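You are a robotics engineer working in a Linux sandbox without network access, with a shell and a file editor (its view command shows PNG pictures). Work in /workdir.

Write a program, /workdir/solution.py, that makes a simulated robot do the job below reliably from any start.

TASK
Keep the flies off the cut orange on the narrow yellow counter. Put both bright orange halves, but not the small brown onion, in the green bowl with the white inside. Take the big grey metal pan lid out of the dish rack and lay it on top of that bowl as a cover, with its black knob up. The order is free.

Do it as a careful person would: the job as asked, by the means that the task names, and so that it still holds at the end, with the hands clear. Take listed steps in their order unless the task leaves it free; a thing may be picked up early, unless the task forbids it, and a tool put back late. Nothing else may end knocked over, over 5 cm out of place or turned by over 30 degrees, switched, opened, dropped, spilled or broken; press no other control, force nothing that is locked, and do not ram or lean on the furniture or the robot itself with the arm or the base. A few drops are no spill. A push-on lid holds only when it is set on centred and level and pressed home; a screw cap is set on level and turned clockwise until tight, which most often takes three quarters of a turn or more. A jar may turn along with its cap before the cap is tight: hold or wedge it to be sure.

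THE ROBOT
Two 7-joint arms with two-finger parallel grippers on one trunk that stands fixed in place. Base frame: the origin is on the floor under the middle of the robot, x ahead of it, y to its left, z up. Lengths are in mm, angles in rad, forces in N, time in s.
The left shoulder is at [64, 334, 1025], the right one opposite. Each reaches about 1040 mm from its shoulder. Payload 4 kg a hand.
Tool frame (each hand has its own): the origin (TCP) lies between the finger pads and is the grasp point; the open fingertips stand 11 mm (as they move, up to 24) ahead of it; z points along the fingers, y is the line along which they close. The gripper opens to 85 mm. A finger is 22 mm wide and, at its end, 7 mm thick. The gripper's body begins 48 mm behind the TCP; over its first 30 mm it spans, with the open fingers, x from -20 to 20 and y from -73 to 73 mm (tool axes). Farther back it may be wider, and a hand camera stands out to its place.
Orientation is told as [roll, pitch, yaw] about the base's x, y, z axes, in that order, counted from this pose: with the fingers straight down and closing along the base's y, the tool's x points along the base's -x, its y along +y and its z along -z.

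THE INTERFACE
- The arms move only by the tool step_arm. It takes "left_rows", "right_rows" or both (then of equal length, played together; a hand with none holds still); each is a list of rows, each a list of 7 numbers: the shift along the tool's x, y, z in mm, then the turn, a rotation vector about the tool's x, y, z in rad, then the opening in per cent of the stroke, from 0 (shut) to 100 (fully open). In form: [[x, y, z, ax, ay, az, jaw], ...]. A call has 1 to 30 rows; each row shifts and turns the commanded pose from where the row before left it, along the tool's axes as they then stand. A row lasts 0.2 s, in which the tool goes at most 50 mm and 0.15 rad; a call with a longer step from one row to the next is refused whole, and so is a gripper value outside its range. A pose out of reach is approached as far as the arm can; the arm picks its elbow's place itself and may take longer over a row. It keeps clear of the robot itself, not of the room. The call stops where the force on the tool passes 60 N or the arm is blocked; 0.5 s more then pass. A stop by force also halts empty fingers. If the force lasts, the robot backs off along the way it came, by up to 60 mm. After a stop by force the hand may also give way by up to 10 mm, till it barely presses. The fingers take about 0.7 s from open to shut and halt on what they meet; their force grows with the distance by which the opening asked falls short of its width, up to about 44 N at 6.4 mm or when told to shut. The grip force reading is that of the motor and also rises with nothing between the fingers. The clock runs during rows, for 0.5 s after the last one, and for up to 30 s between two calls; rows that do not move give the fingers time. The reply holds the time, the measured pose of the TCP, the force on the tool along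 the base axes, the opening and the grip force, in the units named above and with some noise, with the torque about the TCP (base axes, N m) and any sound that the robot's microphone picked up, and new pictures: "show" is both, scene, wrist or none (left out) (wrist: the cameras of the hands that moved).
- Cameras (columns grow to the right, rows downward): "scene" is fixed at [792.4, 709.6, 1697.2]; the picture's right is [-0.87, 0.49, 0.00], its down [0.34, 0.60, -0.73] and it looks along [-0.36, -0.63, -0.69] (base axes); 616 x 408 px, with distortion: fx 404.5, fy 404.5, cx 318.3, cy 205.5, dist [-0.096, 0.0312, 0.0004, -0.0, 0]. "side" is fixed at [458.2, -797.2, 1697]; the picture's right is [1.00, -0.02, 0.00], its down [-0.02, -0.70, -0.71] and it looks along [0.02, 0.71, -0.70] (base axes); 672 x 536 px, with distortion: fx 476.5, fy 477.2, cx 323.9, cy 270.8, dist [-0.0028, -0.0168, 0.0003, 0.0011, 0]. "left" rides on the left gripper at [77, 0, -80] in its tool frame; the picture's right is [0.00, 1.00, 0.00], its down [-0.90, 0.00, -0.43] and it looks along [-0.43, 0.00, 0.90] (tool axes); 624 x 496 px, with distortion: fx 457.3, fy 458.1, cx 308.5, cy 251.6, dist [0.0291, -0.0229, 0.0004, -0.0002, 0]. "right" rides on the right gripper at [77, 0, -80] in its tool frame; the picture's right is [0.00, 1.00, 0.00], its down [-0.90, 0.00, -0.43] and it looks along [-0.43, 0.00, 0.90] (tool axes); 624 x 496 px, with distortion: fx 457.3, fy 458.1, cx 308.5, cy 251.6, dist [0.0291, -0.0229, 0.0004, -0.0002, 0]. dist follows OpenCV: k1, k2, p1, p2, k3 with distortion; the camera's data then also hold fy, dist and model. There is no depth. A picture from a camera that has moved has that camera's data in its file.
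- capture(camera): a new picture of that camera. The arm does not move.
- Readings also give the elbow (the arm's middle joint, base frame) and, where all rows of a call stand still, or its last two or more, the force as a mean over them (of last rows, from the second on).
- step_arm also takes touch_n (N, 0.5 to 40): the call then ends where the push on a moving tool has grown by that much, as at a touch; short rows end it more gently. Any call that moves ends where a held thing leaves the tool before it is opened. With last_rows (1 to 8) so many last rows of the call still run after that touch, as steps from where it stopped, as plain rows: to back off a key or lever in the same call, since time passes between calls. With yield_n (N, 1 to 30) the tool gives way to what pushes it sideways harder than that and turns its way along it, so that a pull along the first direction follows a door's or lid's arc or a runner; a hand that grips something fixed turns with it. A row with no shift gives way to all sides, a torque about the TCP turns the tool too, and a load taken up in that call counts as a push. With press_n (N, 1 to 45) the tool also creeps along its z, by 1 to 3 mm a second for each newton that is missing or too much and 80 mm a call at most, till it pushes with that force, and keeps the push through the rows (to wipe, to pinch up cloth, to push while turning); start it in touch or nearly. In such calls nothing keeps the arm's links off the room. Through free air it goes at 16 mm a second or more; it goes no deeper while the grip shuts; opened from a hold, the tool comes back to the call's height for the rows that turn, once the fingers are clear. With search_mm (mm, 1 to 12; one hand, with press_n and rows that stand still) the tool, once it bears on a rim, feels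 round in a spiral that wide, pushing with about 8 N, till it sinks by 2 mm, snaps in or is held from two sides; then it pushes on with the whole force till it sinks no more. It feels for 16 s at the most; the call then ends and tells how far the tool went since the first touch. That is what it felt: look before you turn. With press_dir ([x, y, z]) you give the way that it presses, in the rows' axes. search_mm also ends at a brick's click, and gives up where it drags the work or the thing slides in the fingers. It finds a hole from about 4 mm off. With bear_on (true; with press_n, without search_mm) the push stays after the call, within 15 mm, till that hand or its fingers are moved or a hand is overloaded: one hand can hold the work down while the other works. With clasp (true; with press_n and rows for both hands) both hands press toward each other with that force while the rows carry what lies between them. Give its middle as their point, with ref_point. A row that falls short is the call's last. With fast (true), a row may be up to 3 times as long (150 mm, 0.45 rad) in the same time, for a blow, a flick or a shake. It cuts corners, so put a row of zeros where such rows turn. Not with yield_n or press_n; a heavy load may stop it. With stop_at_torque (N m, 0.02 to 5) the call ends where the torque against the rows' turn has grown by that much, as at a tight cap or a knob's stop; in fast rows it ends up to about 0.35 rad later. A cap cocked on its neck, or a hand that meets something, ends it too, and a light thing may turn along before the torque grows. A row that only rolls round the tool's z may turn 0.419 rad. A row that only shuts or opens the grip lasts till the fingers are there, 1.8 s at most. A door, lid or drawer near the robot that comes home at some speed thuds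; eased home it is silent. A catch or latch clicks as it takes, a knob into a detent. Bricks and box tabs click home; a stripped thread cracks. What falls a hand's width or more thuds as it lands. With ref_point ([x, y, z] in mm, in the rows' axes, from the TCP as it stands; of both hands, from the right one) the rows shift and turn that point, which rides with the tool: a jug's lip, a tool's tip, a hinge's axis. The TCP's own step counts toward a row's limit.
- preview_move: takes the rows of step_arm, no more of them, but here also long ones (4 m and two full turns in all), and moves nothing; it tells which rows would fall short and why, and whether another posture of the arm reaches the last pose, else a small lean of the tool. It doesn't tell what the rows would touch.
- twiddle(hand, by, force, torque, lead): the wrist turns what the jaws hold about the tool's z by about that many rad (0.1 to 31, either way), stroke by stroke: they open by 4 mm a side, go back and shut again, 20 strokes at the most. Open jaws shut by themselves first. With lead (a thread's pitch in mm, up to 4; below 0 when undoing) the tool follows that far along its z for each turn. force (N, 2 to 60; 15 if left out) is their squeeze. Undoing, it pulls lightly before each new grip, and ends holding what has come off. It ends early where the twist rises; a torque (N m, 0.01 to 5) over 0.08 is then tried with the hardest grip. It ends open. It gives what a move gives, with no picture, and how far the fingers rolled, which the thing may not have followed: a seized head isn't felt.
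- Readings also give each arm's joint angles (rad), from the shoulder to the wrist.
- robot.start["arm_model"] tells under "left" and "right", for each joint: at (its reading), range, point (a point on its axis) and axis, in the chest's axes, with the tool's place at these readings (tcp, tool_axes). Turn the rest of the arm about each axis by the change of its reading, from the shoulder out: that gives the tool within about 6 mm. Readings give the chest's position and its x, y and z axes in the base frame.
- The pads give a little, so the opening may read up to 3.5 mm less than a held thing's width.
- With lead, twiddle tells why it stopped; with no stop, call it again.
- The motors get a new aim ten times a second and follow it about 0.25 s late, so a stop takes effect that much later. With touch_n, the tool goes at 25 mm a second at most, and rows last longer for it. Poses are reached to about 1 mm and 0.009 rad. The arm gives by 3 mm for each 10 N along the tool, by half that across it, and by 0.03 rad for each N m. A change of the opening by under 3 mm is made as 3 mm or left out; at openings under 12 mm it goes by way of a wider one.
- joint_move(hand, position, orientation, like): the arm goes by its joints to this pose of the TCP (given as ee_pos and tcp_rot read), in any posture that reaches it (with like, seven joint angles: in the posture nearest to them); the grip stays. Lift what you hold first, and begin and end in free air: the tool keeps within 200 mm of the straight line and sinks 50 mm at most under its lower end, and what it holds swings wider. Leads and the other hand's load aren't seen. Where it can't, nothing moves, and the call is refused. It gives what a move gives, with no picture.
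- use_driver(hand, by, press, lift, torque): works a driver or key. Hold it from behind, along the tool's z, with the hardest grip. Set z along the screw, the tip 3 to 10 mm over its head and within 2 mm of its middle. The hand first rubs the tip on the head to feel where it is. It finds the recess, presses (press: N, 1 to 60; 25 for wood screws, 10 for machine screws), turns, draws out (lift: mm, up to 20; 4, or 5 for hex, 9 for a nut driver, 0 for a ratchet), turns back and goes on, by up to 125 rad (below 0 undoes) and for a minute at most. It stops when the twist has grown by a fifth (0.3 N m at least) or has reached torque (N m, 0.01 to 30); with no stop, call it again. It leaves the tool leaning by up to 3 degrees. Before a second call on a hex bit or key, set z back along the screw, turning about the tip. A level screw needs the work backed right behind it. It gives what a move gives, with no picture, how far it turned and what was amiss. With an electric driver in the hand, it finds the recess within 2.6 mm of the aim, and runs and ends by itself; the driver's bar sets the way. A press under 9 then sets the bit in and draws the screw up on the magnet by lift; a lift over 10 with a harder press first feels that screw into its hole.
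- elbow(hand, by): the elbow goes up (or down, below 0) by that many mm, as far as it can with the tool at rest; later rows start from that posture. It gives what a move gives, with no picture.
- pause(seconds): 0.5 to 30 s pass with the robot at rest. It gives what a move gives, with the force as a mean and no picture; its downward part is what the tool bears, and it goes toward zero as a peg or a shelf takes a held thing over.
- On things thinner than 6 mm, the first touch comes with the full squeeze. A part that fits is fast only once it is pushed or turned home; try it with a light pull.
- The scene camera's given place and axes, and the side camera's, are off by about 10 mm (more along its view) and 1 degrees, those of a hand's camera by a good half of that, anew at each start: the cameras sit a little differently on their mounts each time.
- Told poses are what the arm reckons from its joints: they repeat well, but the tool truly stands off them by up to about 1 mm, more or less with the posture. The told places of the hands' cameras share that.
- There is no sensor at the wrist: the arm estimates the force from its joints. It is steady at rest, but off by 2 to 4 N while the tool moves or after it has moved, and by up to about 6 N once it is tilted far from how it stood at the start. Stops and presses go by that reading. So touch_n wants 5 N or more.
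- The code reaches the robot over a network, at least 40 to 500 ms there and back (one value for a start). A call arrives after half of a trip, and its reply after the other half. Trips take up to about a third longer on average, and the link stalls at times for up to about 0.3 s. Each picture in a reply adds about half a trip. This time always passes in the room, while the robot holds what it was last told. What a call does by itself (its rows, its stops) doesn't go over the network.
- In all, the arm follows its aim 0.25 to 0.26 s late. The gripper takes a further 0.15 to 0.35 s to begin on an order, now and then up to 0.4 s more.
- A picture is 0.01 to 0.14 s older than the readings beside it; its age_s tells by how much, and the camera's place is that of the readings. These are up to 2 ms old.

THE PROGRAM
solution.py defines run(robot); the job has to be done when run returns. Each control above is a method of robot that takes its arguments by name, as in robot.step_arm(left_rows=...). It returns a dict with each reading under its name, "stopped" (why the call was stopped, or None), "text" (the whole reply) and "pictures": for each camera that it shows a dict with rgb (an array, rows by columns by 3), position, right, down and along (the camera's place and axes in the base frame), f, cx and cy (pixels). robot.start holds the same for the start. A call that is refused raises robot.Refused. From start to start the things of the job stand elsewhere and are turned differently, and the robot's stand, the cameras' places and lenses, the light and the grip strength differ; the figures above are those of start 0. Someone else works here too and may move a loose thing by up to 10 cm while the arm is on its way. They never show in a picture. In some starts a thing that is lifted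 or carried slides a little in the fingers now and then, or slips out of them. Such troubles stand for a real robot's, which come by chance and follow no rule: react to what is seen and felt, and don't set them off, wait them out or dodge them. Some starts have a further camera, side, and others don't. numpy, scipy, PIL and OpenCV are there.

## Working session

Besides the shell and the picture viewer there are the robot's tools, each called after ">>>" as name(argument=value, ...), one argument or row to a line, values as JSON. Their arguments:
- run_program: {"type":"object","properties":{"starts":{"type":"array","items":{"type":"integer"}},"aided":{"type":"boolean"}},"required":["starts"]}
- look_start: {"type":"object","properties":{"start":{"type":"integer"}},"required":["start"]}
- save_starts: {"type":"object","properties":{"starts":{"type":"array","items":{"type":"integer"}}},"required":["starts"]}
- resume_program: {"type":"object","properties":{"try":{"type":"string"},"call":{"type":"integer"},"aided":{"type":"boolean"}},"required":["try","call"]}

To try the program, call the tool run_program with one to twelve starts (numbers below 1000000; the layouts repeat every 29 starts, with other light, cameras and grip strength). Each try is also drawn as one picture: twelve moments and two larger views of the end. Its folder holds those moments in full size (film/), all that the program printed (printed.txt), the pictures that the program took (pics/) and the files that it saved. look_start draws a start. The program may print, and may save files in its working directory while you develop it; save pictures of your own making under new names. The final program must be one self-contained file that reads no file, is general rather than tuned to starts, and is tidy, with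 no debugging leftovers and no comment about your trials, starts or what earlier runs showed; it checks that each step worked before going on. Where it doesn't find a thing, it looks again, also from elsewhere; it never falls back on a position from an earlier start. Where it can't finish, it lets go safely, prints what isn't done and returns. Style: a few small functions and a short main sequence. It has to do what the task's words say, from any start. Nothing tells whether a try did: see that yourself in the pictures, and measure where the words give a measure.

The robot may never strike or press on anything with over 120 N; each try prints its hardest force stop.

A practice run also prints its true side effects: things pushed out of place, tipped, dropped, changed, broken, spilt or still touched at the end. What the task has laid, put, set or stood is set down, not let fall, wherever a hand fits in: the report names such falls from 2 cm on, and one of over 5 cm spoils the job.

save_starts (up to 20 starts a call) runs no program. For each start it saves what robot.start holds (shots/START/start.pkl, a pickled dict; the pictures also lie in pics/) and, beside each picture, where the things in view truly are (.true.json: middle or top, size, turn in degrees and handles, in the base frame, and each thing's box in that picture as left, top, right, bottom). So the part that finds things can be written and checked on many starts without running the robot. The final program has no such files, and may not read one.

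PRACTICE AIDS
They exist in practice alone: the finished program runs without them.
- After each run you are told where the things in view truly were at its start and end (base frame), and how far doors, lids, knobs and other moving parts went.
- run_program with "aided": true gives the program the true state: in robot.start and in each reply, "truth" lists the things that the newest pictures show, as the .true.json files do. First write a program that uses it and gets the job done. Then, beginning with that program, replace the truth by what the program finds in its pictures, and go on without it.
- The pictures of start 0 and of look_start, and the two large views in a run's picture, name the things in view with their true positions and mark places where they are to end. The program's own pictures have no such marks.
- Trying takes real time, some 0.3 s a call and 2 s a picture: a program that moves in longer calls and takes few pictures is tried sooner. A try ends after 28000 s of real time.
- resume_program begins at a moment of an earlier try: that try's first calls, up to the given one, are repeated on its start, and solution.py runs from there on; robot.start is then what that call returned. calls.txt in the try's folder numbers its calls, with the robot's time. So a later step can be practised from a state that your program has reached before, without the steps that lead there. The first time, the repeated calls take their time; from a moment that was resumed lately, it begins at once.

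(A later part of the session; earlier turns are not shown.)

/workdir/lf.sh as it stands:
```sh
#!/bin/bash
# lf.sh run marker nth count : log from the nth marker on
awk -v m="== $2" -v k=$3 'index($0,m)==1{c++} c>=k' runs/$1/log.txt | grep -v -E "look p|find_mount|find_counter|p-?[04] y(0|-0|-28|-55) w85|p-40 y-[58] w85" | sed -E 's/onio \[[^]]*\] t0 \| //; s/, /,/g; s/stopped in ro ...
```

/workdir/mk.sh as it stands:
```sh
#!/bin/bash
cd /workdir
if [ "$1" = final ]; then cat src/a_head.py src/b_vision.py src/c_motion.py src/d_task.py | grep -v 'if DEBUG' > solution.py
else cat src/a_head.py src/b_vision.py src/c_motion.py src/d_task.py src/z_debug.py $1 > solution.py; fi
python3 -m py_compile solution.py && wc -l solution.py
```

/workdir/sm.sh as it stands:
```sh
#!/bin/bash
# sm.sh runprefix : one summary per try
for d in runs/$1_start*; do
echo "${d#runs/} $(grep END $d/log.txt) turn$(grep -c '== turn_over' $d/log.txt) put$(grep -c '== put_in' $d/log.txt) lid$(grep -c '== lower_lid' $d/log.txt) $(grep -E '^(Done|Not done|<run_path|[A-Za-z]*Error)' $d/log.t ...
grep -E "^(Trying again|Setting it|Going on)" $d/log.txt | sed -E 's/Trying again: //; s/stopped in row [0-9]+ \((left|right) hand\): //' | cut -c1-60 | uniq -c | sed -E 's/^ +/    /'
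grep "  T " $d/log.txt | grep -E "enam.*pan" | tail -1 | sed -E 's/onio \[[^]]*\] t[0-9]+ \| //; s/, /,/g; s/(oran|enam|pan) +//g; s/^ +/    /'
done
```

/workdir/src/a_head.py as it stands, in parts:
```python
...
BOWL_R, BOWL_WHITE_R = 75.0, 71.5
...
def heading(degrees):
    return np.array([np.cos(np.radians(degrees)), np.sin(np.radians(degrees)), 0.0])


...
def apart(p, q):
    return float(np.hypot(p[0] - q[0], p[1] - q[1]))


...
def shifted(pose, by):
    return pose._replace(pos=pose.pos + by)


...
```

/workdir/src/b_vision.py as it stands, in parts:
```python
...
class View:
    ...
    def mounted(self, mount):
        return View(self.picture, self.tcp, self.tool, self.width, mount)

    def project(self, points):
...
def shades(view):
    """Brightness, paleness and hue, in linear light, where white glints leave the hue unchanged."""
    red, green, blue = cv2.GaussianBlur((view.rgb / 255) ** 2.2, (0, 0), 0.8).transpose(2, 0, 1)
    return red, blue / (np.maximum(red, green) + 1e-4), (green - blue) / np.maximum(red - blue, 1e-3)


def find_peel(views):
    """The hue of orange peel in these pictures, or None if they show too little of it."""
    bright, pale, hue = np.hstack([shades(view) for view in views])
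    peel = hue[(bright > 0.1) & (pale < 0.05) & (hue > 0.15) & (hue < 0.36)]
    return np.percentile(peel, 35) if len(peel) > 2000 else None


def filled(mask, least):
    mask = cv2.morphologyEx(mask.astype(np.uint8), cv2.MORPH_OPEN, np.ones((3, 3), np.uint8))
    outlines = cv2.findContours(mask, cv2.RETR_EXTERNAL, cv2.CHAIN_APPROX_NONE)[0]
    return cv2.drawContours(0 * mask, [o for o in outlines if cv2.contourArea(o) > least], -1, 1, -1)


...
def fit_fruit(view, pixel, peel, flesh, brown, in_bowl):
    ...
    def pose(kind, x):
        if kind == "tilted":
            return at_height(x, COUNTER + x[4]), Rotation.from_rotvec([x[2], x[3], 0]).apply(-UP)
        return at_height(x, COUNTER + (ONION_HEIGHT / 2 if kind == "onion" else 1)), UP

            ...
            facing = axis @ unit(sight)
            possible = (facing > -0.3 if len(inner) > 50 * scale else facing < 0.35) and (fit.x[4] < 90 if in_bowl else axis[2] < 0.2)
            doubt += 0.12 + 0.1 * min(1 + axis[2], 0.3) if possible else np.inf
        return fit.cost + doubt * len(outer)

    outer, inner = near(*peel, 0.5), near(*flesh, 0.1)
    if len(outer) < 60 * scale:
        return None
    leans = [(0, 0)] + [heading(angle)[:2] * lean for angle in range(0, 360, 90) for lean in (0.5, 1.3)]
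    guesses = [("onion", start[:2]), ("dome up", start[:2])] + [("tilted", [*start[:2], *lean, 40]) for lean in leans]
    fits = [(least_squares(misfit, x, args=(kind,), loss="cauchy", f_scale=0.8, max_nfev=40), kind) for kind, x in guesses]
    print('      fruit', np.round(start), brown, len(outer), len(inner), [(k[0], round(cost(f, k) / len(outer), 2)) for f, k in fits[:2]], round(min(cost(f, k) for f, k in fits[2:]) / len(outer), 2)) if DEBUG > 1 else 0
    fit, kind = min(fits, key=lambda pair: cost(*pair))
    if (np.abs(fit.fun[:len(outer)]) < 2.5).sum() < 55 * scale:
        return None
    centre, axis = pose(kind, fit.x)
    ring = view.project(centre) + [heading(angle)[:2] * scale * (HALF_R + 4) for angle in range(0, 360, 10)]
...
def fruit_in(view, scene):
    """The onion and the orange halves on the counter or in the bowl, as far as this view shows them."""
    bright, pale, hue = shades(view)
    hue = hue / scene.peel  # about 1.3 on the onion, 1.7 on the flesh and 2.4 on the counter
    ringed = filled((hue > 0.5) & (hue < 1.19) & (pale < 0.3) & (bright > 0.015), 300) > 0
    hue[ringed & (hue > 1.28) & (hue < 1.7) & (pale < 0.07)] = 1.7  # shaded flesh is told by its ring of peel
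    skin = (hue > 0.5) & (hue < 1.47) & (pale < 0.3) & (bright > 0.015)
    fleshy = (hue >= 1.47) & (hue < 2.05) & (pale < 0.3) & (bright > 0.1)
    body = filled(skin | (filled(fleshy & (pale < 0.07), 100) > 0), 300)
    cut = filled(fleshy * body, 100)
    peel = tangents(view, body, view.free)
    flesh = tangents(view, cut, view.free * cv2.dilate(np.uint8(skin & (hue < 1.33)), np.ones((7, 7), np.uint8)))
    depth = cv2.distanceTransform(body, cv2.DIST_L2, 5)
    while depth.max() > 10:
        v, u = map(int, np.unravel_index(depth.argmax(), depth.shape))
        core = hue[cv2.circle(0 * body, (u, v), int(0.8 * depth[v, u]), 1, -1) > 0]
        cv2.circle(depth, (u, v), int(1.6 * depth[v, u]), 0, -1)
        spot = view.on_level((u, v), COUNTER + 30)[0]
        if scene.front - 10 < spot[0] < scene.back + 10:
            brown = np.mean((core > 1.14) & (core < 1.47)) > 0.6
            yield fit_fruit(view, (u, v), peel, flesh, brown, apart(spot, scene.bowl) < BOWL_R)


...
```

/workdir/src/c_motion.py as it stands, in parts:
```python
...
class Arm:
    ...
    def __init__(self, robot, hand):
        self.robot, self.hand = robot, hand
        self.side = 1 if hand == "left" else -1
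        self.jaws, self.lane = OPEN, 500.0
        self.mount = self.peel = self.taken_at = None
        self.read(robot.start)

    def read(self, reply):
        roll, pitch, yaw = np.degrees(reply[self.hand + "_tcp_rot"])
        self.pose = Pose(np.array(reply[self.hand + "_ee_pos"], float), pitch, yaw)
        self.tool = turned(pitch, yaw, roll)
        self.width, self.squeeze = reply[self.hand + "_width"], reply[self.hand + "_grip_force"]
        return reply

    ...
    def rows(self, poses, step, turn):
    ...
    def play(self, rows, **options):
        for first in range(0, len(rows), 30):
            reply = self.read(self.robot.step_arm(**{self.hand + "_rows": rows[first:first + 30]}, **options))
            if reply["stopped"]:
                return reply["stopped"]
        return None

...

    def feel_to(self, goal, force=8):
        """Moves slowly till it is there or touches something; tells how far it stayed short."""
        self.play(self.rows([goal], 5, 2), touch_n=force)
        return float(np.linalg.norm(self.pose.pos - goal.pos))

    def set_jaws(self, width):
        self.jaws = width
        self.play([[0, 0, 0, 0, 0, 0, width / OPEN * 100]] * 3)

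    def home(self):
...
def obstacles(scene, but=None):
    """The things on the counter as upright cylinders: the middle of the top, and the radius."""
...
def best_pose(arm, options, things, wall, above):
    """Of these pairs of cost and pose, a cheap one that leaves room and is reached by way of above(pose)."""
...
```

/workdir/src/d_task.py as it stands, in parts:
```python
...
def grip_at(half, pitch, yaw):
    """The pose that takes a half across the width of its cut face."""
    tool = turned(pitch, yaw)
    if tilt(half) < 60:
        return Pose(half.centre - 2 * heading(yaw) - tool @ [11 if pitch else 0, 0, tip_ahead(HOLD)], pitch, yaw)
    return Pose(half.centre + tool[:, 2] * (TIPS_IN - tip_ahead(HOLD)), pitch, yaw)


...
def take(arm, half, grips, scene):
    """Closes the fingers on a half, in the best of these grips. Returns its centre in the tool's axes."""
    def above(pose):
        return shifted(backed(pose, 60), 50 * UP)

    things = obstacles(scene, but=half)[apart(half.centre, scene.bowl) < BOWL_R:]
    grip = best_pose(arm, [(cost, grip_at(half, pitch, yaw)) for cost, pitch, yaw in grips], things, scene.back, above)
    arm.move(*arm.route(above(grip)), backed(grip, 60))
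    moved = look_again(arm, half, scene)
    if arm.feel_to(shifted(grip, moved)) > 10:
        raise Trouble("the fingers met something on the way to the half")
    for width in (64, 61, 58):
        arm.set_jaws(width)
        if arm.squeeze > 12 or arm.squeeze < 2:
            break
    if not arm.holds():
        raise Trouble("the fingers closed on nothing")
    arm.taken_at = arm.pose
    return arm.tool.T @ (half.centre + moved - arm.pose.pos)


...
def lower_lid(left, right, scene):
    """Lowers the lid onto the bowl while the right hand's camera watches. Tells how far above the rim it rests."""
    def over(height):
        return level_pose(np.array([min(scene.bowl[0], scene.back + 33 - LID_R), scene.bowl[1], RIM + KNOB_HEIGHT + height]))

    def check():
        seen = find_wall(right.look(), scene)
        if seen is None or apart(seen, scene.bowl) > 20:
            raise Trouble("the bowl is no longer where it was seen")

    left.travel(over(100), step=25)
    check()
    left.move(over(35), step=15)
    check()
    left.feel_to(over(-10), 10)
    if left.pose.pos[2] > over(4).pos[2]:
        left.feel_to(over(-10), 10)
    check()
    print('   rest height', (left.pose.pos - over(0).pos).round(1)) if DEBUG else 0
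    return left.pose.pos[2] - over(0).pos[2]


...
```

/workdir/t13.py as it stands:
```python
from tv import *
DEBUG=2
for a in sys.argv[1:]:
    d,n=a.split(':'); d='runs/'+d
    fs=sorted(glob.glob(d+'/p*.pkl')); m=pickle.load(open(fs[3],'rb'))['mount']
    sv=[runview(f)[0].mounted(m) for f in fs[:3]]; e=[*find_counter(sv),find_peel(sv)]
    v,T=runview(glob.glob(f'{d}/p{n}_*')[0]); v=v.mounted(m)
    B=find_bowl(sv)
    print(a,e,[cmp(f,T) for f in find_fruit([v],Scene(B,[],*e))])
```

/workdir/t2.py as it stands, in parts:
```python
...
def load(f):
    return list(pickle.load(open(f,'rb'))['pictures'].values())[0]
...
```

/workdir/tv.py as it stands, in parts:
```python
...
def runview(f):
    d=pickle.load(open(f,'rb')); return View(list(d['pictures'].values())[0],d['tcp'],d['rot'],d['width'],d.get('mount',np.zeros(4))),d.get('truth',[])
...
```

```bash
cd /workdir && sed -E 's/ q\[[^]]*\]//; s/(oran|enam|pan) +//g; s/, /,/g; s/onio \[[^]]*\] t0 \| //' runs/022_start3/log.txt | cut -c1-230 | uniq | awk '!/keys/ || !s++'
```

```text
force 15
 l  3t [537,-186,1003] p63 y158 w27.5/0 g36.3 F[1,1,12] t236 
     T [546,-188,925] t0 | [544,-189,981] t2
   keys ['stopped','text','clock',"left joints allow a turn about the tool's z of",'truth','pictures']
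    clock: 236.3 / left_ee_pos: [537.2,-185.8,1003.1] / left_tcp_rot: [0.017,1.092,2.759] / left_wrist_force: [0.8,0.6,12.0] / left_wrist_torque: [0.04,0.46,-0.06] / left_width: 27.5 / left_grip_force: 36.3 / left_joint angles: [0
force 20
 l  3t [538,-185,1000] p63 y158 w27.5/0 g36.8 F[0,2,22] t238 
     T [546,-188,925] t0 | [545,-188,978] t0
    clock: 237.5 / left_ee_pos: [538.1,-185.4,1000.2] / left_tcp_rot: [-0.005,1.107,2.753] / left_wrist_force: [-0.5,1.5,21.9] / left_wrist_torque: [0.25,0.18,0.05] / left_width: 27.5 / left_grip_force: 36.8 / left_joint angles: [
 l  3  [538,-185,1000] p63 y158 w52.5/52 g0.0 F[-1,0,3] t240 
     T [546,-188,925] t0 | [545,-188,979] t0
    clock: 240.1 / left_ee_pos: [537.9,-185.3,1000.4] / left_tcp_rot: [-0.004,1.106,2.754] / left_wrist_force: [-0.7,0.5,2.7] / left_mean force: [-0.76,0.54,2.71] / left_wrist_torque: [0.24,0.21,0.09] / left_width: 52.5 / left_gri
 l  2  [538,-185,994] p63 y158 w52.8/52 g0.8 F[1,1,10] t241 
     T [546,-188,925] t0 | [545,-188,978] t0
    clock: 241.2 / left_ee_pos: [537.5,-185.0,994.3] / left_tcp_rot: [0.0,1.093,2.758] / left_wrist_force: [1.1,1.1,9.6] / left_wrist_torque: [0.23,0.26,-0.02] / left_width: 52.8 / left_grip_force: 0.8 / left_joint angles: [0.66,0
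 l  2  [537,-185,996] p62 y158 w52.5/52 g0.2 F[1,1,2] t242 
    clock: 242.2 / left_ee_pos: [537.3,-184.8,996.5] / left_tcp_rot: [-0.005,1.08,2.753] / left_wrist_force: [1.1,1.0,2.2] / left_wrist_torque: [0.26,0.36,-0.11] / left_width: 52.5 / left_grip_force: 0.2 / left_joint angles: [0.65
 l  2  [537,-186,1005] p62 y157 w52.5/52 g0.0 F[1,0,2] t243 
    clock: 243.2 / left_ee_pos: [536.7,-185.7,1005.2] / left_tcp_rot: [-0.007,1.081,2.742] / left_wrist_force: [1.4,0.2,2.3] / left_wrist_torque: [0.29,0.31,-0.17] / left_width: 52.5 / left_grip_force: 0.0 / left_joint angles: [0.
 l  2  [536,-186,1013] p62 y157 w52.5/52 g0.1 F[2,0,3] t244 
    clock: 244.2 / left_ee_pos: [536.5,-185.6,1013.2] / left_tcp_rot: [-0.005,1.082,2.744] / left_wrist_force: [1.9,-0.1,2.8] / left_wrist_torque: [0.32,0.42,-0.19] / left_width: 52.5 / left_grip_force: 0.1 / left_joint angles: [0
```

```bash
cd /workdir && python3 - <<'E'
p='src/c_motion.py'; s=open(p).read()
old=s[s.index("    def feel_to("):s.index("    def set_jaws(")]
new='''    def feel_to(self, goal, force=8):
        """Moves slowly till it is there or touches something, and stops pushing. Tells how far it stayed short."""
        touched = self.play(self.rows([goal], 5, 2), touch_n=force)
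        short = self.pose.pos - goal.pos
        if not touched and np.linalg.norm(short) > 3:
            self.play(self.rows([shifted(self.pose, short)], 30, 5))
        return float(np.linalg.norm(short))

'''
s=s.replace(old,new)
s=s.replace('''        self.mount = self.peel = self.taken_at = None
''','''        self.mount = self.peel = self.taken_at = None
        self.tried = []
''')
open(p,'w').write(s)
p='src/d_task.py'; s=open(p).read()
old='''    things = obstacles(scene, but=half)[apart(half.centre, scene.bowl) < BOWL_R:]
    grip = best_pose(arm, [(cost, grip_at(half, pitch, yaw)) for cost, pitch, yaw in grips], things, scene.back, above)
'''
new='''    def failures(pose):
        return sum(apart(pose.pos, old.pos) < 15 and pose.pitch == old.pitch
                   and heading(pose.yaw) @ heading(old.yaw) > 0.95 for old in arm.tried)

    things = obstacles(scene, but=half)[apart(half.centre, scene.bowl) < BOWL_R:]
    poses = [(cost, grip_at(half, pitch, yaw)) for cost, pitch, yaw in grips]
    grip = best_pose(arm, [(cost + 10 * failures(pose), pose) for cost, pose in poses], things, scene.back, above)
    arm.tried.append(grip)
'''
assert old in s; s=s.replace(old,new)
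old='''    arm.taken_at = arm.pose
    return arm.tool.T'''
new='''    arm.taken_at, arm.tried = arm.pose, []
    return arm.tool.T'''
assert old in s; s=s.replace(old,new)
old='''    if left.pose.pos[2] > over(4).pos[2]:
        left.feel_to(over(-10), 10)
'''
new='''    if left.pose.pos[2] > over(3).pos[2]:
        left.feel_to(over(-22), 22)
'''
assert old in s; s=s.replace(old,new)
open(p,'w').write(s)
p='src/b_vision.py'; s=open(p).read()
s=s.replace('''def filled(mask, least):
    mask = cv2.morphologyEx(mask.astype(np.uint8), cv2.MORPH_OPEN, np.ones((3, 3), np.uint8))
    outlines = cv2.findContours(mask, cv2.RETR_EXTERNAL, cv2.CHAIN_APPROX_NONE)[0]
    return cv2.drawContours(0 * mask, [o for o in outlines if cv2.contourArea(o) > least], -1, 1, -1)
''','''def filled(mask, least, convex=False):
    """The mask's patches of more than least pixels, without their holes."""
    mask = cv2.morphologyEx(mask.astype(np.uint8), cv2.MORPH_OPEN, np.ones((3, 3), np.uint8))
    outlines = cv2.findContours(mask, cv2.RETR_EXTERNAL, cv2.CHAIN_APPROX_NONE)[0]
    outlines = [cv2.convexHull(o) if convex else o for o in outlines if cv2.contourArea(o) > least]
    return cv2.drawContours(0 * mask, outlines, -1, 1, -1)
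''')
s=s.replace("(hue < 1.19) & (pale < 0.3) & (bright > 0.015), 300) > 0","(hue < 1.12) & (pale < 0.3) & (bright > 0.015), 300, convex=True) > 0")
open(p,'w').write(s)
E
OMP_NUM_THREADS=1 python3 tv3.py 016 017 018 020 > v/new3.txt; grep -v '^016' v/new3.txt | diff v/new.txt - | grep '^[<>]' | grep -v -E "018_start(13|7)/p[0-9]{3}" | cut -c1-110;  grep '^016' v/new3.txt | diff <(grep '^016' v/new2.txt) - | grep '^[<>]' | cut -c1-110
```

```text
< 017_start15/p04_take ora h t0/0 [ 7 -6  0] 1.03 | inbowl=0
> 017_start15/p04_take ora h t0/0 [ 6 -5  0] 1.03 | inbowl=0
< 017_start26/p24_survey ora h t146/140 [-5 17  0] 1.18 | inbowl=1
< 017_start26/p24_survey ora h t173/179 [-7  3  6] 1.19 | inbowl=1
< 017_start6/p08_take ora h t0/0 [  4 -16   0] 1.04 | inbowl=0
< 017_start6/p12_take ora h t0/0 [ 3 -9  0] 1.05 | inbowl=0
> 017_start6/p08_take ora h t0/0 [  3 -14   0] 1.04 | inbowl=0
> 017_start6/p12_take ora h t0/0 [  3 -10   0] 1.05 | inbowl=0
< 018_start13/p19_survey ora !!!h t169/134 [-14  10   8] 1.16 | inbowl=1
< 018_start13/p30_survey ora !!!h t130/154 [ 8 -7  0] 1.17 | inbowl=1
< 018_start13/p33_take ora !!!h t126/154 [ 2 -9  1] 1.14 | inbowl=1
< 018_start13/p45_survey ora !!!h t155/176 [ 15   1 -17] 1.18 | inbowl=1
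< 018_start22/p41_take ora !!!h t178/127 [ -4 -10  -3] 1.17 | inbowl=1
> 018_start13/p30_survey ora !!!h t132/154 [ 9 -5 -1] 1.17 | inbowl=1
> 018_start13/p33_take ora h t159/154 [ 10 -24 -18] 1.14 | inbowl=1
> 018_start13/p48_take ora !!!h t153/176 [ 9  3 -7] 1.20 | inbowl=1
< 018_start26/p49_survey ora !!!h t102/178 [  7 -11  12] 0.95 | inbowl=1
> 018_start26/p19_survey ora !!!h t103/178 [  7 -13  10] 0.96 | inbowl=1
> 018_start26/p49_survey ora !!!h t103/178 [  8 -12   9] 0.95 | inbowl=1
< 018_start5/p28_survey ora h t122/127 [ 7  3 -5] 1.17 | inbowl=1
< 018_start7/p27_survey ora !!!h t123/140 [ 6 -1  2] 1.17 | inbowl=1
< 020_start13/p19_survey ora !!!h t117/133 [ 3 -1  7] 1.17 | inbowl=1
> 020_start13/p20_survey ora !!!h t0/133 [ 14  20 -14] 0.97 | inbowl=1
< 020_start3/p19_survey ora !!!h t119/178 [ 7 15  6] 1.09 | inbowl=1
< 020_start3/p23_survey ora h t172/177 [-7  2  7] 1.19 | inbowl=1
< 020_start5/p21_take MISSING orange half [601.0, -514.0, 926.0] t104 vis1.00
< 020_start5/p52_survey ora h t123/128 [ 10   4 -10] 1.17 | inbowl=1
< 020_start5/p52_survey ora h t172/174 [ 6  5 -7] 1.18 | inbowl=1
> 020_start5/p19_survey ora !!!h t80/104 [-3  6 10] 1.16 | inbowl=0
> 020_start5/p21_take ora !!!h t177/104 [  7   7 -12] 1.17 | inbowl=0
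> 020_start5/p52_survey ora h t125/128 [ 8  4 -9] 1.17 | inbowl=1
< 58 bad of 827
> 65 bad of 1080
< 016_start15/p04_take ora h t0/0 [ 10 -10   0] 1.04 | inbowl=0
< 016_start15/p08_take ora h t0/0 [ 10 -10   0] 1.04 | inbowl=0
< 016_start15/p12_take MISSING onion [613.0, -510.0, 921.0] t0 vis1.00
> 016_start15/p04_take ora h t0/0 [  9 -10   0] 1.04 | inbowl=0
> 016_start15/p08_take ora h t0/0 [  9 -10   0] 1.03 | inbowl=0
> 016_start15/p12_take ora h t0/0 [ 5 -5  0] 1.03 | inbowl=0
< 016_start6/p33_take ora h t180/180 [ 8 -8  0] 1.05 | inbowl=0
< 016_start6/p45_survey ora !!!h t69/139 [14  1  2] 1.17 | inbowl=1
< 016_start7/p05_survey ora h t90/104 [-3 11  7] 1.17 | inbowl=0
< 016_start7/p32_survey MISSING orange half [613.0, -516.0, 926.0] t104 vis1.00
> 016_start6/p45_survey ora h t135/139 [ 7  5 -5] 1.17 | inbowl=1
> 016_start7/p05_survey ora h t92/104 [-7 11  6] 1.17 | inbowl=0
```

```bash
cd /workdir && D=2 python3 t13.py 020_start5:21 020_start5:25 020_start5:19 2>&1 | sed 's/np.float[0-9]*//g' | cut -c1-160; python3 - <<'E'
from tv import *
ims=[]
for a in ('020_start5:21','020_start5:19','020_start13:20'):
    d,n=a.split(':'); d='runs/'+d
    fs=sorted(glob.glob(d+'/p*.pkl')); m=pickle.load(open(fs[3],'rb'))['mount']
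    peel=find_peel([runview(f)[0] for f in fs[:3]])
    v,T=runview(glob.glob(f'{d}/p{n}_*')[0]); v=v.mounted(m)
    bright,pale,hue=shades(v); hue=hue/peel
    ringed = filled((hue > 0.5) & (hue < 1.12) & (pale < 0.3) & (bright > 0.015), 300, convex=True) > 0
    hue[ringed & (hue > 1.28) & (hue < 1.7) & (pale < 0.07)] = 1.7
    skin = (hue > 0.5) & (hue < 1.47) & (pale < 0.3) & (bright > 0.015)
    fleshy = (hue >= 1.47) & (hue < 2.05) & (pale < 0.3) & (bright > 0.1)
    body = filled(skin | (filled(fleshy & (pale < 0.07), 100) > 0), 300)
    cut = filled(fleshy * body, 100)
    im=v.rgb[:,:,::-1].astype(np.uint8); mk=im//3; mk[body>0]=(0,0,255); mk[cut>0]=(0,255,255); mk[ringed,0]=160
    t=min([t for t in T if t['name']=='orange half'],key=lambda t:abs(t['tilt']-104)); u,w=v.project(np.array(t['centre'],float))
    ims.append(np.vstack([cv2.getRectSubPix(x,(240,200),(float(u),float(w))) for x in (im,mk)]))
cv2.imwrite('v/m.png',np.hstack(ims))
E
```

```text
      fruit [ 603. -512.  920.] False 497 406 [('o', (2.62)), ('d', (1.55))] 1.34
020_start5:21 [(466.0), (685.0), (0.2681739)] ['!!!h t177/104 [  7   7 -12] 1.17 |']
      fruit [ 604. -511.  920.] False 494 405 [('o', (2.62)), ('d', (1.55))] 0.56
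020_start5:25 [(466.0), (685.0), (0.2681739)] ['h t103/104 [ 2  0 -3] 1.17 |']
      fruit [ 622. -265.  920.] False 287 239 [('o', (2.62)), ('d', (1.53))] 0.36
      fruit [ 609. -513.  920.] False 212 27 [('o', (1.59)), ('d', (1.29))] 0.29
020_start5:19 [(466.0), (685.0), (0.2681739)] ['h t178/180 [ 5  3 -4] 1.17 |', '!!!h t80/104 [-3  6 10] 1.16 |']
```

View /workdir/v/m.png

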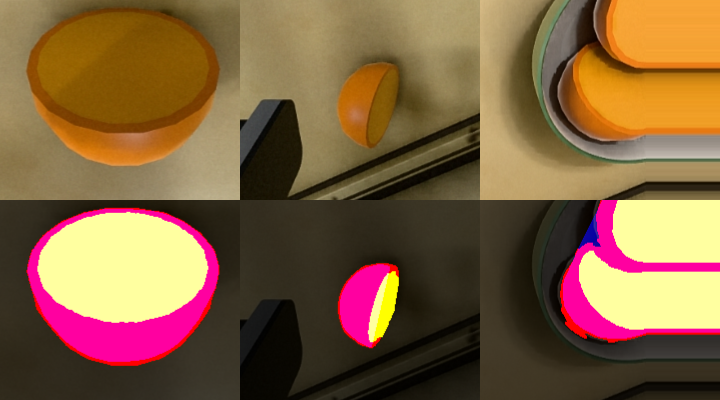

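```bash
cd /workdir && sed -i 's/for angle in range(0, 360, 90) for lean in (0.5, 1.3)/for angle in range(0, 360, 60) for lean in (0.5, 1.3)/' src/b_vision.py && OMP_NUM_THREADS=1 python3 tv3.py 016 017 018 020 > v/new4.txt; diff v/new3.txt v/new4.txt | grep '^[<>]' | grep -v -E "018_start(13|7)/p[0-9]{3}" | cut -c1-110; ./mk.sh; rm -rf runs/00* runs/01[0-5]*; df -h . | tail -1
```

```text
< 016_start7/p05_survey ora h t92/104 [-7 11  6] 1.17 | inbowl=0
< 016_start7/p33_survey ora !!!h t0/104 [ 14 -12 -12] 1.16 | inbowl=0
> 016_start7/p05_survey ora h t90/104 [-3 11  7] 1.17 | inbowl=0
> 017_start7/p15_survey ora !!!h t0/104 [ 15 -14 -12] 1.16 | inbowl=0
< 018_start13/p30_survey ora !!!h t132/154 [ 9 -5 -1] 1.17 | inbowl=1
< 018_start13/p33_take ora h t159/154 [ 10 -24 -18] 1.14 | inbowl=1
< 018_start13/p48_take ora !!!h t153/176 [ 9  3 -7] 1.20 | inbowl=1
> 018_start13/p30_survey ora !!!h t132/154 [ 4  7 11] 1.17 | inbowl=1
> 018_start13/p33_take ora h t163/154 [  7 -17 -12] 1.14 | inbowl=1
> 018_start13/p48_take ora !!!h t159/176 [ 6  5 -4] 1.20 | inbowl=1
< 020_start13/p20_survey ora !!!h t0/133 [ 14  20 -14] 0.97 | inbowl=1
< 65 bad of 1080
> 60 bad of 1080
990 solution.py
/dev/vda        252G  4.0G   78G   5% /
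```

>>> run_program(
  starts=[8,9,10,11,12,14,16,17,18,19],
  aided=true,
)

```text
start 8: the program ran to its end; ended at 268 s after 148 calls; force stops 0; side effects: none; picture: runs/023_start8/film.png
truly, at the start (base frame, mm): orange half middle [626.0, -473.0, 914.0], turned 168.0 degrees; enamel bowl middle [530.0, -145.0, 925.0], turned 95.0 degrees; orange half middle [497.0, -522.0, 915.0], turned -41.0 degrees; pan lid middle [605.0, 365.0, 1030.0], turned 180.0 degrees; dish soap bottle middle [735.0, -12.0, 1026.0], turned 0.0 degrees; salad bowl middle [705.0, 145.0, 1002.0], turned 0.0 degrees; onion middle [563.0, -731.0, 921.0], turned 0.0 degrees
truly, at the end (base frame, mm): orange half middle [548.0, -171.0, 924.0], turned -152.0 degrees; enamel bowl middle [529.0, -143.0, 925.0], turned 95.0 degrees; orange half middle [510.0, -118.0, 935.0], turned 52.0 degrees; pan lid middle [524.0, -144.0, 979.0], turned 159.0 degrees; left hutch door middle [726.0, -403.0, 1199.0], slid to 0.0 (shut 0.0, open 500.0); salad bowl middle [705.0, 145.0, 1002.0], turned 0.0 degrees; mixing bowl middle [705.0, 145.0, 962.0], turned 0.0 degrees
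truly, parts that move: left hutch door slides from 0 (shut) to 500 (open) mm: 0 at the start, 0 to 0 on the way, 0 at the end; counter drawer slides from 0 (shut) to 312 (open) mm: 45 at the start, 45 to 45 on the way, 45 at the end; right hutch door slides from 0 (shut) to 500 (open) mm: 0 at the start, 0 to 0 on the way, 0 at the end

start 9: the program ran to its end; ended at 391 s after 187 calls; force stops 0; side effects: none; picture: runs/023_start9/film.png
truly, at the start (base frame, mm): orange half middle [650.0, -290.0, 914.0], turned -11.0 degrees; enamel bowl middle [607.0, -86.0, 925.0], turned 141.0 degrees; orange half middle [589.0, -689.0, 914.0], turned -167.0 degrees; pan lid middle [655.0, 465.0, 1030.0], turned 180.0 degrees
truly, at the end (base frame, mm): orange half middle [636.0, -99.0, 924.0], turned 69.0 degrees; enamel bowl middle [606.0, -85.0, 925.0], turned 140.0 degrees; orange half middle [580.0, -66.0, 935.0], turned 53.0 degrees; pan lid middle [605.0, -81.0, 979.0], turned 164.0 degrees; left hutch door middle [776.0, -303.0, 1199.0], slid to 0.0 (shut 0.0, open 500.0); salad bowl middle [755.0, 245.0, 1002.0], turned 0.0 degrees; onion middle [613.0, -583.0, 921.0], turned 0.0 degrees; mixing bowl middle [755.0, 245.0, 962.0], turned 0.0 degrees
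truly, parts that move: left hutch door slides from 0 (shut) to 500 (open) mm: 0 at the start, 0 to 0 on the way, 0 at the end; right hutch door slides from 0 (shut) to 500 (open) mm: 0 at the start, 0 to 0 on the way, 0 at the end; counter drawer slides from 0 (shut) to 312 (open) mm: 45 at the start, 45 to 45 on the way, 45 at the end

start 10: the program ran to its end; ended at 678 s after 418 calls; force stops 0; side effects: none; picture: runs/023_start10/film.png
truly, at the start (base frame, mm): orange half middle [498.0, -281.0, 915.0], turned 110.0 degrees; enamel bowl middle [564.0, -101.0, 925.0], turned -118.0 degrees; orange half middle [559.0, -414.0, 914.0], turned -168.0 degrees; pan lid middle [605.0, 465.0, 1030.0], turned 180.0 degrees; left hutch door middle [726.0, -303.0, 1199.0], slid to 0.0 (shut 0.0, open 500.0); dish soap bottle middle [735.0, 88.0, 1026.0], turned 0.0 degrees; salad bowl middle [705.0, 245.0, 1002.0], turned 0.0 degrees; mixing bowl middle [705.0, 245.0, 962.0], turned 0.0 degrees
truly, at the end (base frame, mm): orange half middle [594.0, -110.0, 923.0], turned -171.0 degrees; enamel bowl middle [562.0, -100.0, 925.0], turned -118.0 degrees; orange half middle [531.0, -91.0, 936.0], turned 78.0 degrees; pan lid middle [562.0, -101.0, 978.0], turned 163.0 degrees; left hutch door middle [726.0, -303.0, 1199.0], slid to 0.0 (shut 0.0, open 500.0); salad bowl middle [704.0, 245.0, 1002.0], turned 0.0 degrees; mixing bowl middle [704.0, 245.0, 962.0], turned 0.0 degrees; onion middle [632.0, -530.0, 921.0], turned 0.0 degrees
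truly, parts that move: left hutch door slides from 0 (shut) to 500 (open) mm: 0 at the start, 0 to 0 on the way, 0 at the end; right hutch door slides from 0 (shut) to 500 (open) mm: 0 at the start, 0 to 0 on the way, 0 at the end; counter drawer slides from 0 (shut) to 312 (open) mm: 45 at the start, 45 to 45 on the way, 45 at the end

start 11: the program ran to its end; ended at 327 s after 151 calls; force stops 0; side effects: none; picture: runs/023_start11/film.png
truly, at the start (base frame, mm): orange half middle [613.0, -278.0, 914.0], turned 114.0 degrees; enamel bowl middle [561.0, -105.0, 925.0], turned 171.0 degrees; orange half middle [583.0, -461.0, 914.0], turned -60.0 degrees; pan lid middle [605.0, 365.0, 1030.0], turned 180.0 degrees; salad bowl middle [705.0, 145.0, 1002.0], turned 0.0 degrees; dish soap bottle middle [735.0, -12.0, 1026.0], turned 0.0 degrees; mixing bowl middle [705.0, 145.0, 962.0], turned 0.0 degrees
truly, at the end (base frame, mm): orange half middle [570.0, -137.0, 923.0], turned -100.0 degrees; enamel bowl middle [561.0, -105.0, 925.0], turned 171.0 degrees; orange half middle [548.0, -76.0, 936.0], turned 26.0 degrees; pan lid middle [559.0, -107.0, 978.0], turned 165.0 degrees; left hutch door middle [726.0, -403.0, 1199.0], slid to 0.0 (shut 0.0, open 500.0); onion middle [563.0, -588.0, 921.0], turned 0.0 degrees; salad bowl middle [705.0, 145.0, 1002.0], turned 0.0 degrees; mixing bowl middle [705.0, 145.0, 962.0], turned 0.0 degrees
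truly, parts that move: left hutch door slides from 0 (shut) to 500 (open) mm: 0 at the start, 0 to 0 on the way, 0 at the end; counter drawer slides from 0 (shut) to 312 (open) mm: 45 at the start, 45 to 45 on the way, 45 at the end; right hutch door slides from 0 (shut) to 500 (open) mm: 0 at the start, 0 to 0 on the way, 0 at the end

start 12: the program ran to its end; ended at 264 s after 166 calls; force stops 0; side effects: none; picture: runs/023_start12/film.png
truly, at the start (base frame, mm): orange half middle [525.0, -426.0, 914.0], turned 50.0 degrees; enamel bowl middle [542.0, -129.0, 925.0], turned -97.0 degrees; orange half middle [584.0, -579.0, 914.0], turned 151.0 degrees; pan lid middle [605.0, 365.0, 1030.0], turned 180.0 degrees; left hutch door middle [726.0, -403.0, 1199.0], slid to 0.0 (shut 0.0, open 500.0); salad bowl middle [705.0, 145.0, 1002.0], turned 0.0 degrees; dish soap bottle middle [735.0, -12.0, 1026.0], turned 0.0 degrees; mixing bowl middle [705.0, 145.0, 962.0], turned 0.0 degrees
truly, at the end (base frame, mm): orange half middle [567.0, -145.0, 923.0], turned -57.0 degrees; enamel bowl middle [540.0, -127.0, 925.0], turned -97.0 degrees; orange half middle [510.0, -115.0, 936.0], turned 139.0 degrees; pan lid middle [542.0, -129.0, 978.0], turned 161.0 degrees; left hutch door middle [726.0, -403.0, 1199.0], slid to 0.0 (shut 0.0, open 500.0); salad bowl middle [704.0, 145.0, 1002.0], turned 0.0 degrees; mixing bowl middle [704.0, 145.0, 962.0], turned 0.0 degrees
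truly, parts that move: left hutch door slides from 0 (shut) to 500 (open) mm: 0 at the start, 0 to 0 on the way, 0 at the end; counter drawer slides from 0 (shut) to 312 (open) mm: 45 at the start, 45 to 45 on the way, 45 at the end; right hutch door slides from 0 (shut) to 500 (open) mm: 0 at the start, 0 to 0 on the way, 0 at the end

start 14: the program ran to its end; ended at 276 s after 150 calls; force stops 0; side effects: none; picture: runs/023_start14/film.png
truly, at the start (base frame, mm): orange half middle [595.0, -438.0, 914.0], turned 1.0 degrees; enamel bowl middle [622.0, -91.0, 925.0], turned 74.0 degrees; orange half middle [691.0, -384.0, 914.0], turned 82.0 degrees; pan lid middle [655.0, 415.0, 1030.0], turned 180.0 degrees; onion middle [613.0, -609.0, 921.0], turned 0.0 degrees
truly, at the end (base frame, mm): orange half middle [609.0, -61.0, 935.0], turned -4.0 degrees; enamel bowl middle [622.0, -90.0, 925.0], turned 74.0 degrees; orange half middle [628.0, -122.0, 923.0], turned -100.0 degrees; pan lid middle [614.0, -88.0, 978.0], turned 167.0 degrees; left hutch door middle [776.0, -353.0, 1199.0], slid to 0.0 (shut 0.0, open 500.0); salad bowl middle [755.0, 195.0, 1002.0], turned 0.0 degrees; onion middle [613.0, -609.0, 921.0], turned 0.0 degrees
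truly, parts that move: left hutch door slides from 0 (shut) to 500 (open) mm: 0 at the start, 0 to 0 on the way, 0 at the end; right hutch door slides from 0 (shut) to 500 (open) mm: 0 at the start, 0 to 0 on the way, 0 at the end; counter drawer slides from 0 (shut) to 312 (open) mm: 45 at the start, 45 to 45 on the way, 45 at the end

start 16: the program ran to its end; ended at 355 s after 209 calls; force stops 0; side effects: none; picture: runs/023_start16/film.png
truly, at the start (base frame, mm): orange half middle [630.0, -366.0, 914.0], turned 152.0 degrees; enamel bowl middle [610.0, -106.0, 925.0], turned 12.0 degrees; orange half middle [565.0, -501.0, 914.0], turned 153.0 degrees; pan lid middle [655.0, 415.0, 1030.0], turned 180.0 degrees
truly, at the end (base frame, mm): orange half middle [637.0, -125.0, 923.0], turned -116.0 degrees; enamel bowl middle [610.0, -106.0, 925.0], turned 12.0 degrees; orange half middle [584.0, -87.0, 935.0], turned -162.0 degrees; pan lid middle [611.0, -105.0, 979.0], turned 167.0 degrees; left hutch door middle [776.0, -353.0, 1199.0], slid to 0.0 (shut 0.0, open 500.0); salad bowl middle [755.0, 195.0, 1002.0], turned 0.0 degrees; onion middle [613.0, -614.0, 921.0], turned 0.0 degrees
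truly, parts that move: left hutch door slides from 0 (shut) to 500 (open) mm: 0 at the start, 0 to 0 on the way, 0 at the end; right hutch door slides from 0 (shut) to 500 (open) mm: 0 at the start, 0 to 0 on the way, 0 at the end; counter drawer slides from 0 (shut) to 312 (open) mm: 45 at the start, 45 to 45 on the way, 45 at the end

start 17: the program ran to its end; ended at 260 s after 149 calls; force stops 0; side effects: none; picture: runs/023_start17/film.png
truly, at the start (base frame, mm): orange half middle [680.0, -494.0, 914.0], turned 107.0 degrees; enamel bowl middle [601.0, -240.0, 925.0], turned 73.0 degrees; orange half middle [548.0, -587.0, 915.0], turned -91.0 degrees; pan lid middle [655.0, 415.0, 1030.0], turned 180.0 degrees; dish soap bottle middle [785.0, 38.0, 1026.0], turned 0.0 degrees; salad bowl middle [755.0, 195.0, 1002.0], turned 0.0 degrees; mixing bowl middle [755.0, 195.0, 962.0], turned 0.0 degrees
truly, at the end (base frame, mm): orange half middle [627.0, -261.0, 924.0], turned -120.0 degrees; enamel bowl middle [602.0, -241.0, 925.0], turned 73.0 degrees; orange half middle [575.0, -223.0, 935.0], turned 111.0 degrees; pan lid middle [600.0, -244.0, 979.0], turned 157.0 degrees; left hutch door middle [776.0, -353.0, 1199.0], slid to 0.0 (shut 0.0, open 500.0); salad bowl middle [755.0, 195.0, 1002.0], turned 0.0 degrees
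truly, parts that move: left hutch door slides from 0 (shut) to 500 (open) mm: 0 at the start, 0 to 0 on the way, 0 at the end; right hutch door slides from 0 (shut) to 500 (open) mm: 0 at the start, 0 to 0 on the way, 0 at the end; counter drawer slides from 0 (shut) to 312 (open) mm: 45 at the start, 45 to 45 on the way, 45 at the end

start 18: the program ran to its end; ended at 295 s after 180 calls; force stops 0; side effects: none; picture: runs/023_start18/film.png
truly, at the start (base frame, mm): orange half middle [524.0, -431.0, 914.0], turned -172.0 degrees; enamel bowl middle [538.0, -147.0, 925.0], turned -3.0 degrees; orange half middle [506.0, -619.0, 914.0], turned 147.0 degrees; pan lid middle [605.0, 365.0, 1030.0], turned 180.0 degrees; dish soap bottle middle [735.0, -12.0, 1026.0], turned 0.0 degrees; salad bowl middle [705.0, 145.0, 1002.0], turned 0.0 degrees; mixing bowl middle [705.0, 145.0, 962.0], turned 0.0 degrees; left hutch door middle [726.0, -403.0, 1199.0], slid to 0.0 (shut 0.0, open 500.0)
truly, at the end (base frame, mm): orange half middle [557.0, -174.0, 924.0], turned -167.0 degrees; enamel bowl middle [538.0, -147.0, 925.0], turned -3.0 degrees; orange half middle [518.0, -122.0, 934.0], turned -145.0 degrees; pan lid middle [534.0, -146.0, 979.0], turned 161.0 degrees; left hutch door middle [726.0, -403.0, 1199.0], slid to 0.0 (shut 0.0, open 500.0); salad bowl middle [705.0, 145.0, 1002.0], turned 0.0 degrees; mixing bowl middle [705.0, 145.0, 962.0], turned 0.0 degrees
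truly, parts that move: left hutch door slides from 0 (shut) to 500 (open) mm: 0 at the start, 0 to 0 on the way, 0 at the end; counter drawer slides from 0 (shut) to 312 (open) mm: 45 at the start, 45 to 45 on the way, 45 at the end; right hutch door slides from 0 (shut) to 500 (open) mm: 0 at the start, 0 to 0 on the way, 0 at the end

start 19: the program ran to its end; ended at 311 s after 189 calls; force stops 0; side effects: none; picture: runs/023_start19/film.png
truly, at the start (base frame, mm): orange half middle [565.0, -284.0, 914.0], turned -167.0 degrees; enamel bowl middle [561.0, -105.0, 925.0], turned 125.0 degrees; orange half middle [598.0, -415.0, 914.0], turned -6.0 degrees; pan lid middle [605.0, 415.0, 1030.0], turned 180.0 degrees; dish soap bottle middle [735.0, 38.0, 1026.0], turned 0.0 degrees; salad bowl middle [705.0, 195.0, 1002.0], turned 0.0 degrees; left hutch door middle [726.0, -353.0, 1199.0], slid to 0.0 (shut 0.0, open 500.0); mixing bowl middle [705.0, 195.0, 962.0], turned 0.0 degrees
truly, at the end (base frame, mm): orange half middle [585.0, -123.0, 923.0], turned -34.0 degrees; enamel bowl middle [560.0, -103.0, 925.0], turned 124.0 degrees; orange half middle [540.0, -78.0, 936.0], turned 20.0 degrees; pan lid middle [559.0, -102.0, 978.0], turned 164.0 degrees; left hutch door middle [726.0, -353.0, 1199.0], slid to 0.0 (shut 0.0, open 500.0); onion middle [563.0, -503.0, 921.0], turned 0.0 degrees; salad bowl middle [705.0, 195.0, 1002.0], turned 0.0 degrees; mixing bowl middle [705.0, 195.0, 962.0], turned 0.0 degrees
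truly, parts that move: left hutch door slides from 0 (shut) to 500 (open) mm: 0 at the start, 0 to 0 on the way, 0 at the end; counter drawer slides from 0 (shut) to 312 (open) mm: 45 at the start, 45 to 45 on the way, 45 at the end; right hutch door slides from 0 (shut) to 500 (open) mm: 0 at the start, 0 to 0 on the way, 0 at the end
```

```bash
cd /workdir; ./sm.sh 023; grep -h "rest height" runs/023_*/log.txt | awk '{printf "%s ", $NF}'
```

```text
023_start10 END 677.7 turn7 put7 lid3 Done: both halves are in the bowl, under the lid.
    1 the lid rests on the orange
    1 the fingers closed on nothing
    1 the held thing left the tool; the commanded pose is now the 
    1 the lid rests on the orange
    T [562,-100,925] t0 | [531,-91,936] t178 | [594,-110,923] t155 | [562,-101,978] t0
023_start11 END 327.2 turn2 put2 lid1 Done: both halves are in the bowl, under the lid.
    T [561,-105,925] t0 | [548,-76,936] t178 | [570,-137,923] t155 | [559,-107,978] t0
023_start12 END 263.6 turn3 put2 lid1 Done: both halves are in the bowl, under the lid.
    1 the half is no longer where it was seen
    T [540,-127,925] t0 | [510,-115,936] t178 | [567,-145,923] t155 | [542,-129,978] t0
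023_start14 END 275.9 turn2 put2 lid1 Done: both halves are in the bowl, under the lid.
    T [622,-90,925] t0 | [609,-61,935] t177 | [628,-122,923] t154 | [614,-88,978] t0
023_start16 END 354.9 turn5 put2 lid1 Done: both halves are in the bowl, under the lid.
    3 the held thing left the tool; the commanded pose is now the 
    T [610,-106,925] t0 | [584,-87,935] t177 | [637,-125,923] t155 | [611,-105,979] t0
023_start17 END 259.9 turn2 put2 lid1 Done: both halves are in the bowl, under the lid.
    T [602,-241,925] t0 | [575,-223,935] t177 | [627,-261,924] t154 | [600,-244,979] t0
023_start18 END 295.2 turn2 put2 lid1 Done: both halves are in the bowl, under the lid.
    1 the fingers met something on the way to the knob
    T [538,-147,925] t0 | [518,-122,934] t176 | [557,-174,924] t154 | [534,-146,979] t0
023_start19 END 311.1 turn4 put2 lid1 Done: both halves are in the bowl, under the lid.
    1 the held thing left the tool; the commanded pose is now the 
    1 the half is no longer where it was seen
    T [560,-103,925] t0 | [540,-78,936] t179 | [585,-123,923] t155 | [559,-102,978] t0
023_start8 END 267.6 turn2 put2 lid1 Done: both halves are in the bowl, under the lid.
    T [529,-143,925] t0 | [510,-118,935] t177 | [548,-171,924] t154 | [524,-144,979] t0
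023_start9 END 391.1 turn3 put3 lid1 Done: both halves are in the bowl, under the lid.
    1 the half is no longer where it was seen
    2 the held thing left the tool; the commanded pose is now the 
    T [606,-85,925] t0 | [580,-66,935] t177 | [636,-99,924] t154 | [605,-81,979] t0
14.5] 19.1] 2.9] ] 0.4] 0.9] 1.9] 4.8] 2.1] ] 1.7] 6.6] 
```

```bash
cd /workdir && for n in 1 2 3; do ./lf.sh 023_start10 take_lid 1 1 >/dev/null; ./lf.sh 023_start10 lower_lid $n 16 140 | grep -v wall | uniq | sed 's/the force on the tool changed.*/TOUCH/' | awk '/rest height/{print; exit} {print}'; done; echo; ./lf.sh 023_start10 take_lid 1 18 140 | sed -E 's/^  T .*\| /  T /' | uniq
```

```text
== lower_lid 204.5
 l 17  [558,-98,1094] p62 y164 w27.6/0 g32.7 F[-1,-1,-4] t209 
  T [564,-101,925] t0 | [541,-86,925] t178 | [597,-117,927] t136 | [562,-99,1065] t5
  T [564,-101,925] t0 | [541,-86,925] t178 | [597,-117,927] t136 | [562,-99,1066] t5
 l  5  [558,-98,1031] p62 y163 w26.0/0 g32.9 F[-2,0,-3] t211 
  T [564,-101,925] t0 | [541,-86,925] t178 | [597,-117,927] t136 | [561,-100,999] t5
  T [564,-101,925] t0 | [541,-86,925] t178 | [597,-117,927] t136 | [561,-99,1000] t5
 l 10t [558,-99,1010] p62 y164 w25.6/0 g32.4 F[-2,-1,-2] t214 row 8 TOUCH
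  T [564,-101,925] t0 | [536,-85,936] t178 | [593,-116,923] t155 | [560,-100,978] t0
 l  8t [558,-97,1010] p63 y164 w25.6/0 g32.5 F[-2,0,-1] t216 row 6 TOUCH
  T [564,-101,925] t0 | [537,-85,936] t179 | [593,-116,923] t155 | [559,-98,978] t0
  T [564,-101,925] t0 | [537,-85,936] t179 | [593,-116,923] t155 | [560,-98,978] t0
   rest height [ 0.3  0.8 14.5]
== lower_lid 438.8
 l 17  [556,-98,1095] p62 y164 w23.2/0 g32.6 F[-1,1,-4] t443 
  T [564,-101,925] t0 | [538,-83,934] t180 | [584,-115,926] t140 | [556,-98,1059] t2
 l  5  [558,-98,1029] p62 y164 w23.2/0 g32.4 F[0,0,-5] t445 
  T [564,-101,925] t0 | [538,-83,934] t180 | [584,-115,926] t140 | [558,-99,994] t2
 l  9t [557,-98,1020] p62 y164 w0.0/0 g25.3 F[-1,0,-3] t446 row 3 the held thing left the tool; the commanded pose is now the 
  T [564,-101,925] t0 | [538,-82,936] t179 | [590,-120,923] t155 | [553,-99,978] t0
 l 10t [560,-100,1015] p64 y165 w0.0/0 g23.1 F[-1,0,-2] t448 row 7 TOUCH
  T [564,-101,925] t0 | [538,-81,936] t179 | [590,-120,923] t155 | [553,-99,978] t0
   rest height [ 2.9 -1.6 19.1]
== lower_lid 630.0
 l 17  [556,-100,1094] p62 y164 w27.6/0 g32.2 F[-1,-1,-4] t634 
  T [562,-100,925] t0 | [534,-89,932] t180 | [589,-108,926] t140 | [562,-102,1076] t0
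 l  5  [556,-97,1031] p62 y164 w27.6/0 g32.7 F[-1,0,-3] t636 
  T [562,-100,925] t0 | [534,-89,932] t180 | [589,-108,926] t140 | [561,-99,1011] t0
 l 10t [556,-99,999] p62 y164 w27.6/0 g33.3 F[-2,0,1] t639 row 10 TOUCH
  T [562,-100,925] t0 | [531,-91,936] t178 | [594,-110,923] t155 | [561,-101,978] t0
  T [562,-100,925] t0 | [531,-91,936] t178 | [594,-110,923] t155 | [562,-101,978] t0
   rest height [ 0.4 -0.5  2.9]

== take_lid 173.0
      knob [ 588.3  469.  1024.2] 0.67
      knob [ 587.8  468.  1024. ] 0.65
 l  5  [565,469,1063] p-40 y-0 w50.4/50 g0.0 F[0,-1,-1] t186 
 l  9t [594,467,1030] p-40 y0 w50.4/50 g0.3 F[-2,0,2] t190 
  T [610,465,1030] t105
 l  3  [594,467,1029] p-40 y0 w27.6/0 g33.2 F[0,-2,1] t192 
  T [612,466,1029] t106
 l  4  [589,468,1047] p-40 y0 w27.6/0 g32.9 F[-1,-1,-4] t193 
  T [608,467,1045] t101
 l  7  [554,469,1180] p-40 y1 w27.6/0 g32.5 F[-1,0,-4] t195 
  T [573,468,1177] t100
== hold_aside 195.3
 l  1  [554,469,1179] p-40 y1 w27.6/0 g33.3 F[0,0,-2] t196 
  T [573,468,1177] t101
 l 34  [526,297,1161] p62 y-159 w27.6/0 g32.8 F[1,0,-4] t204 
  T [530,299,1135] t5
== lower_lid 204.5
```

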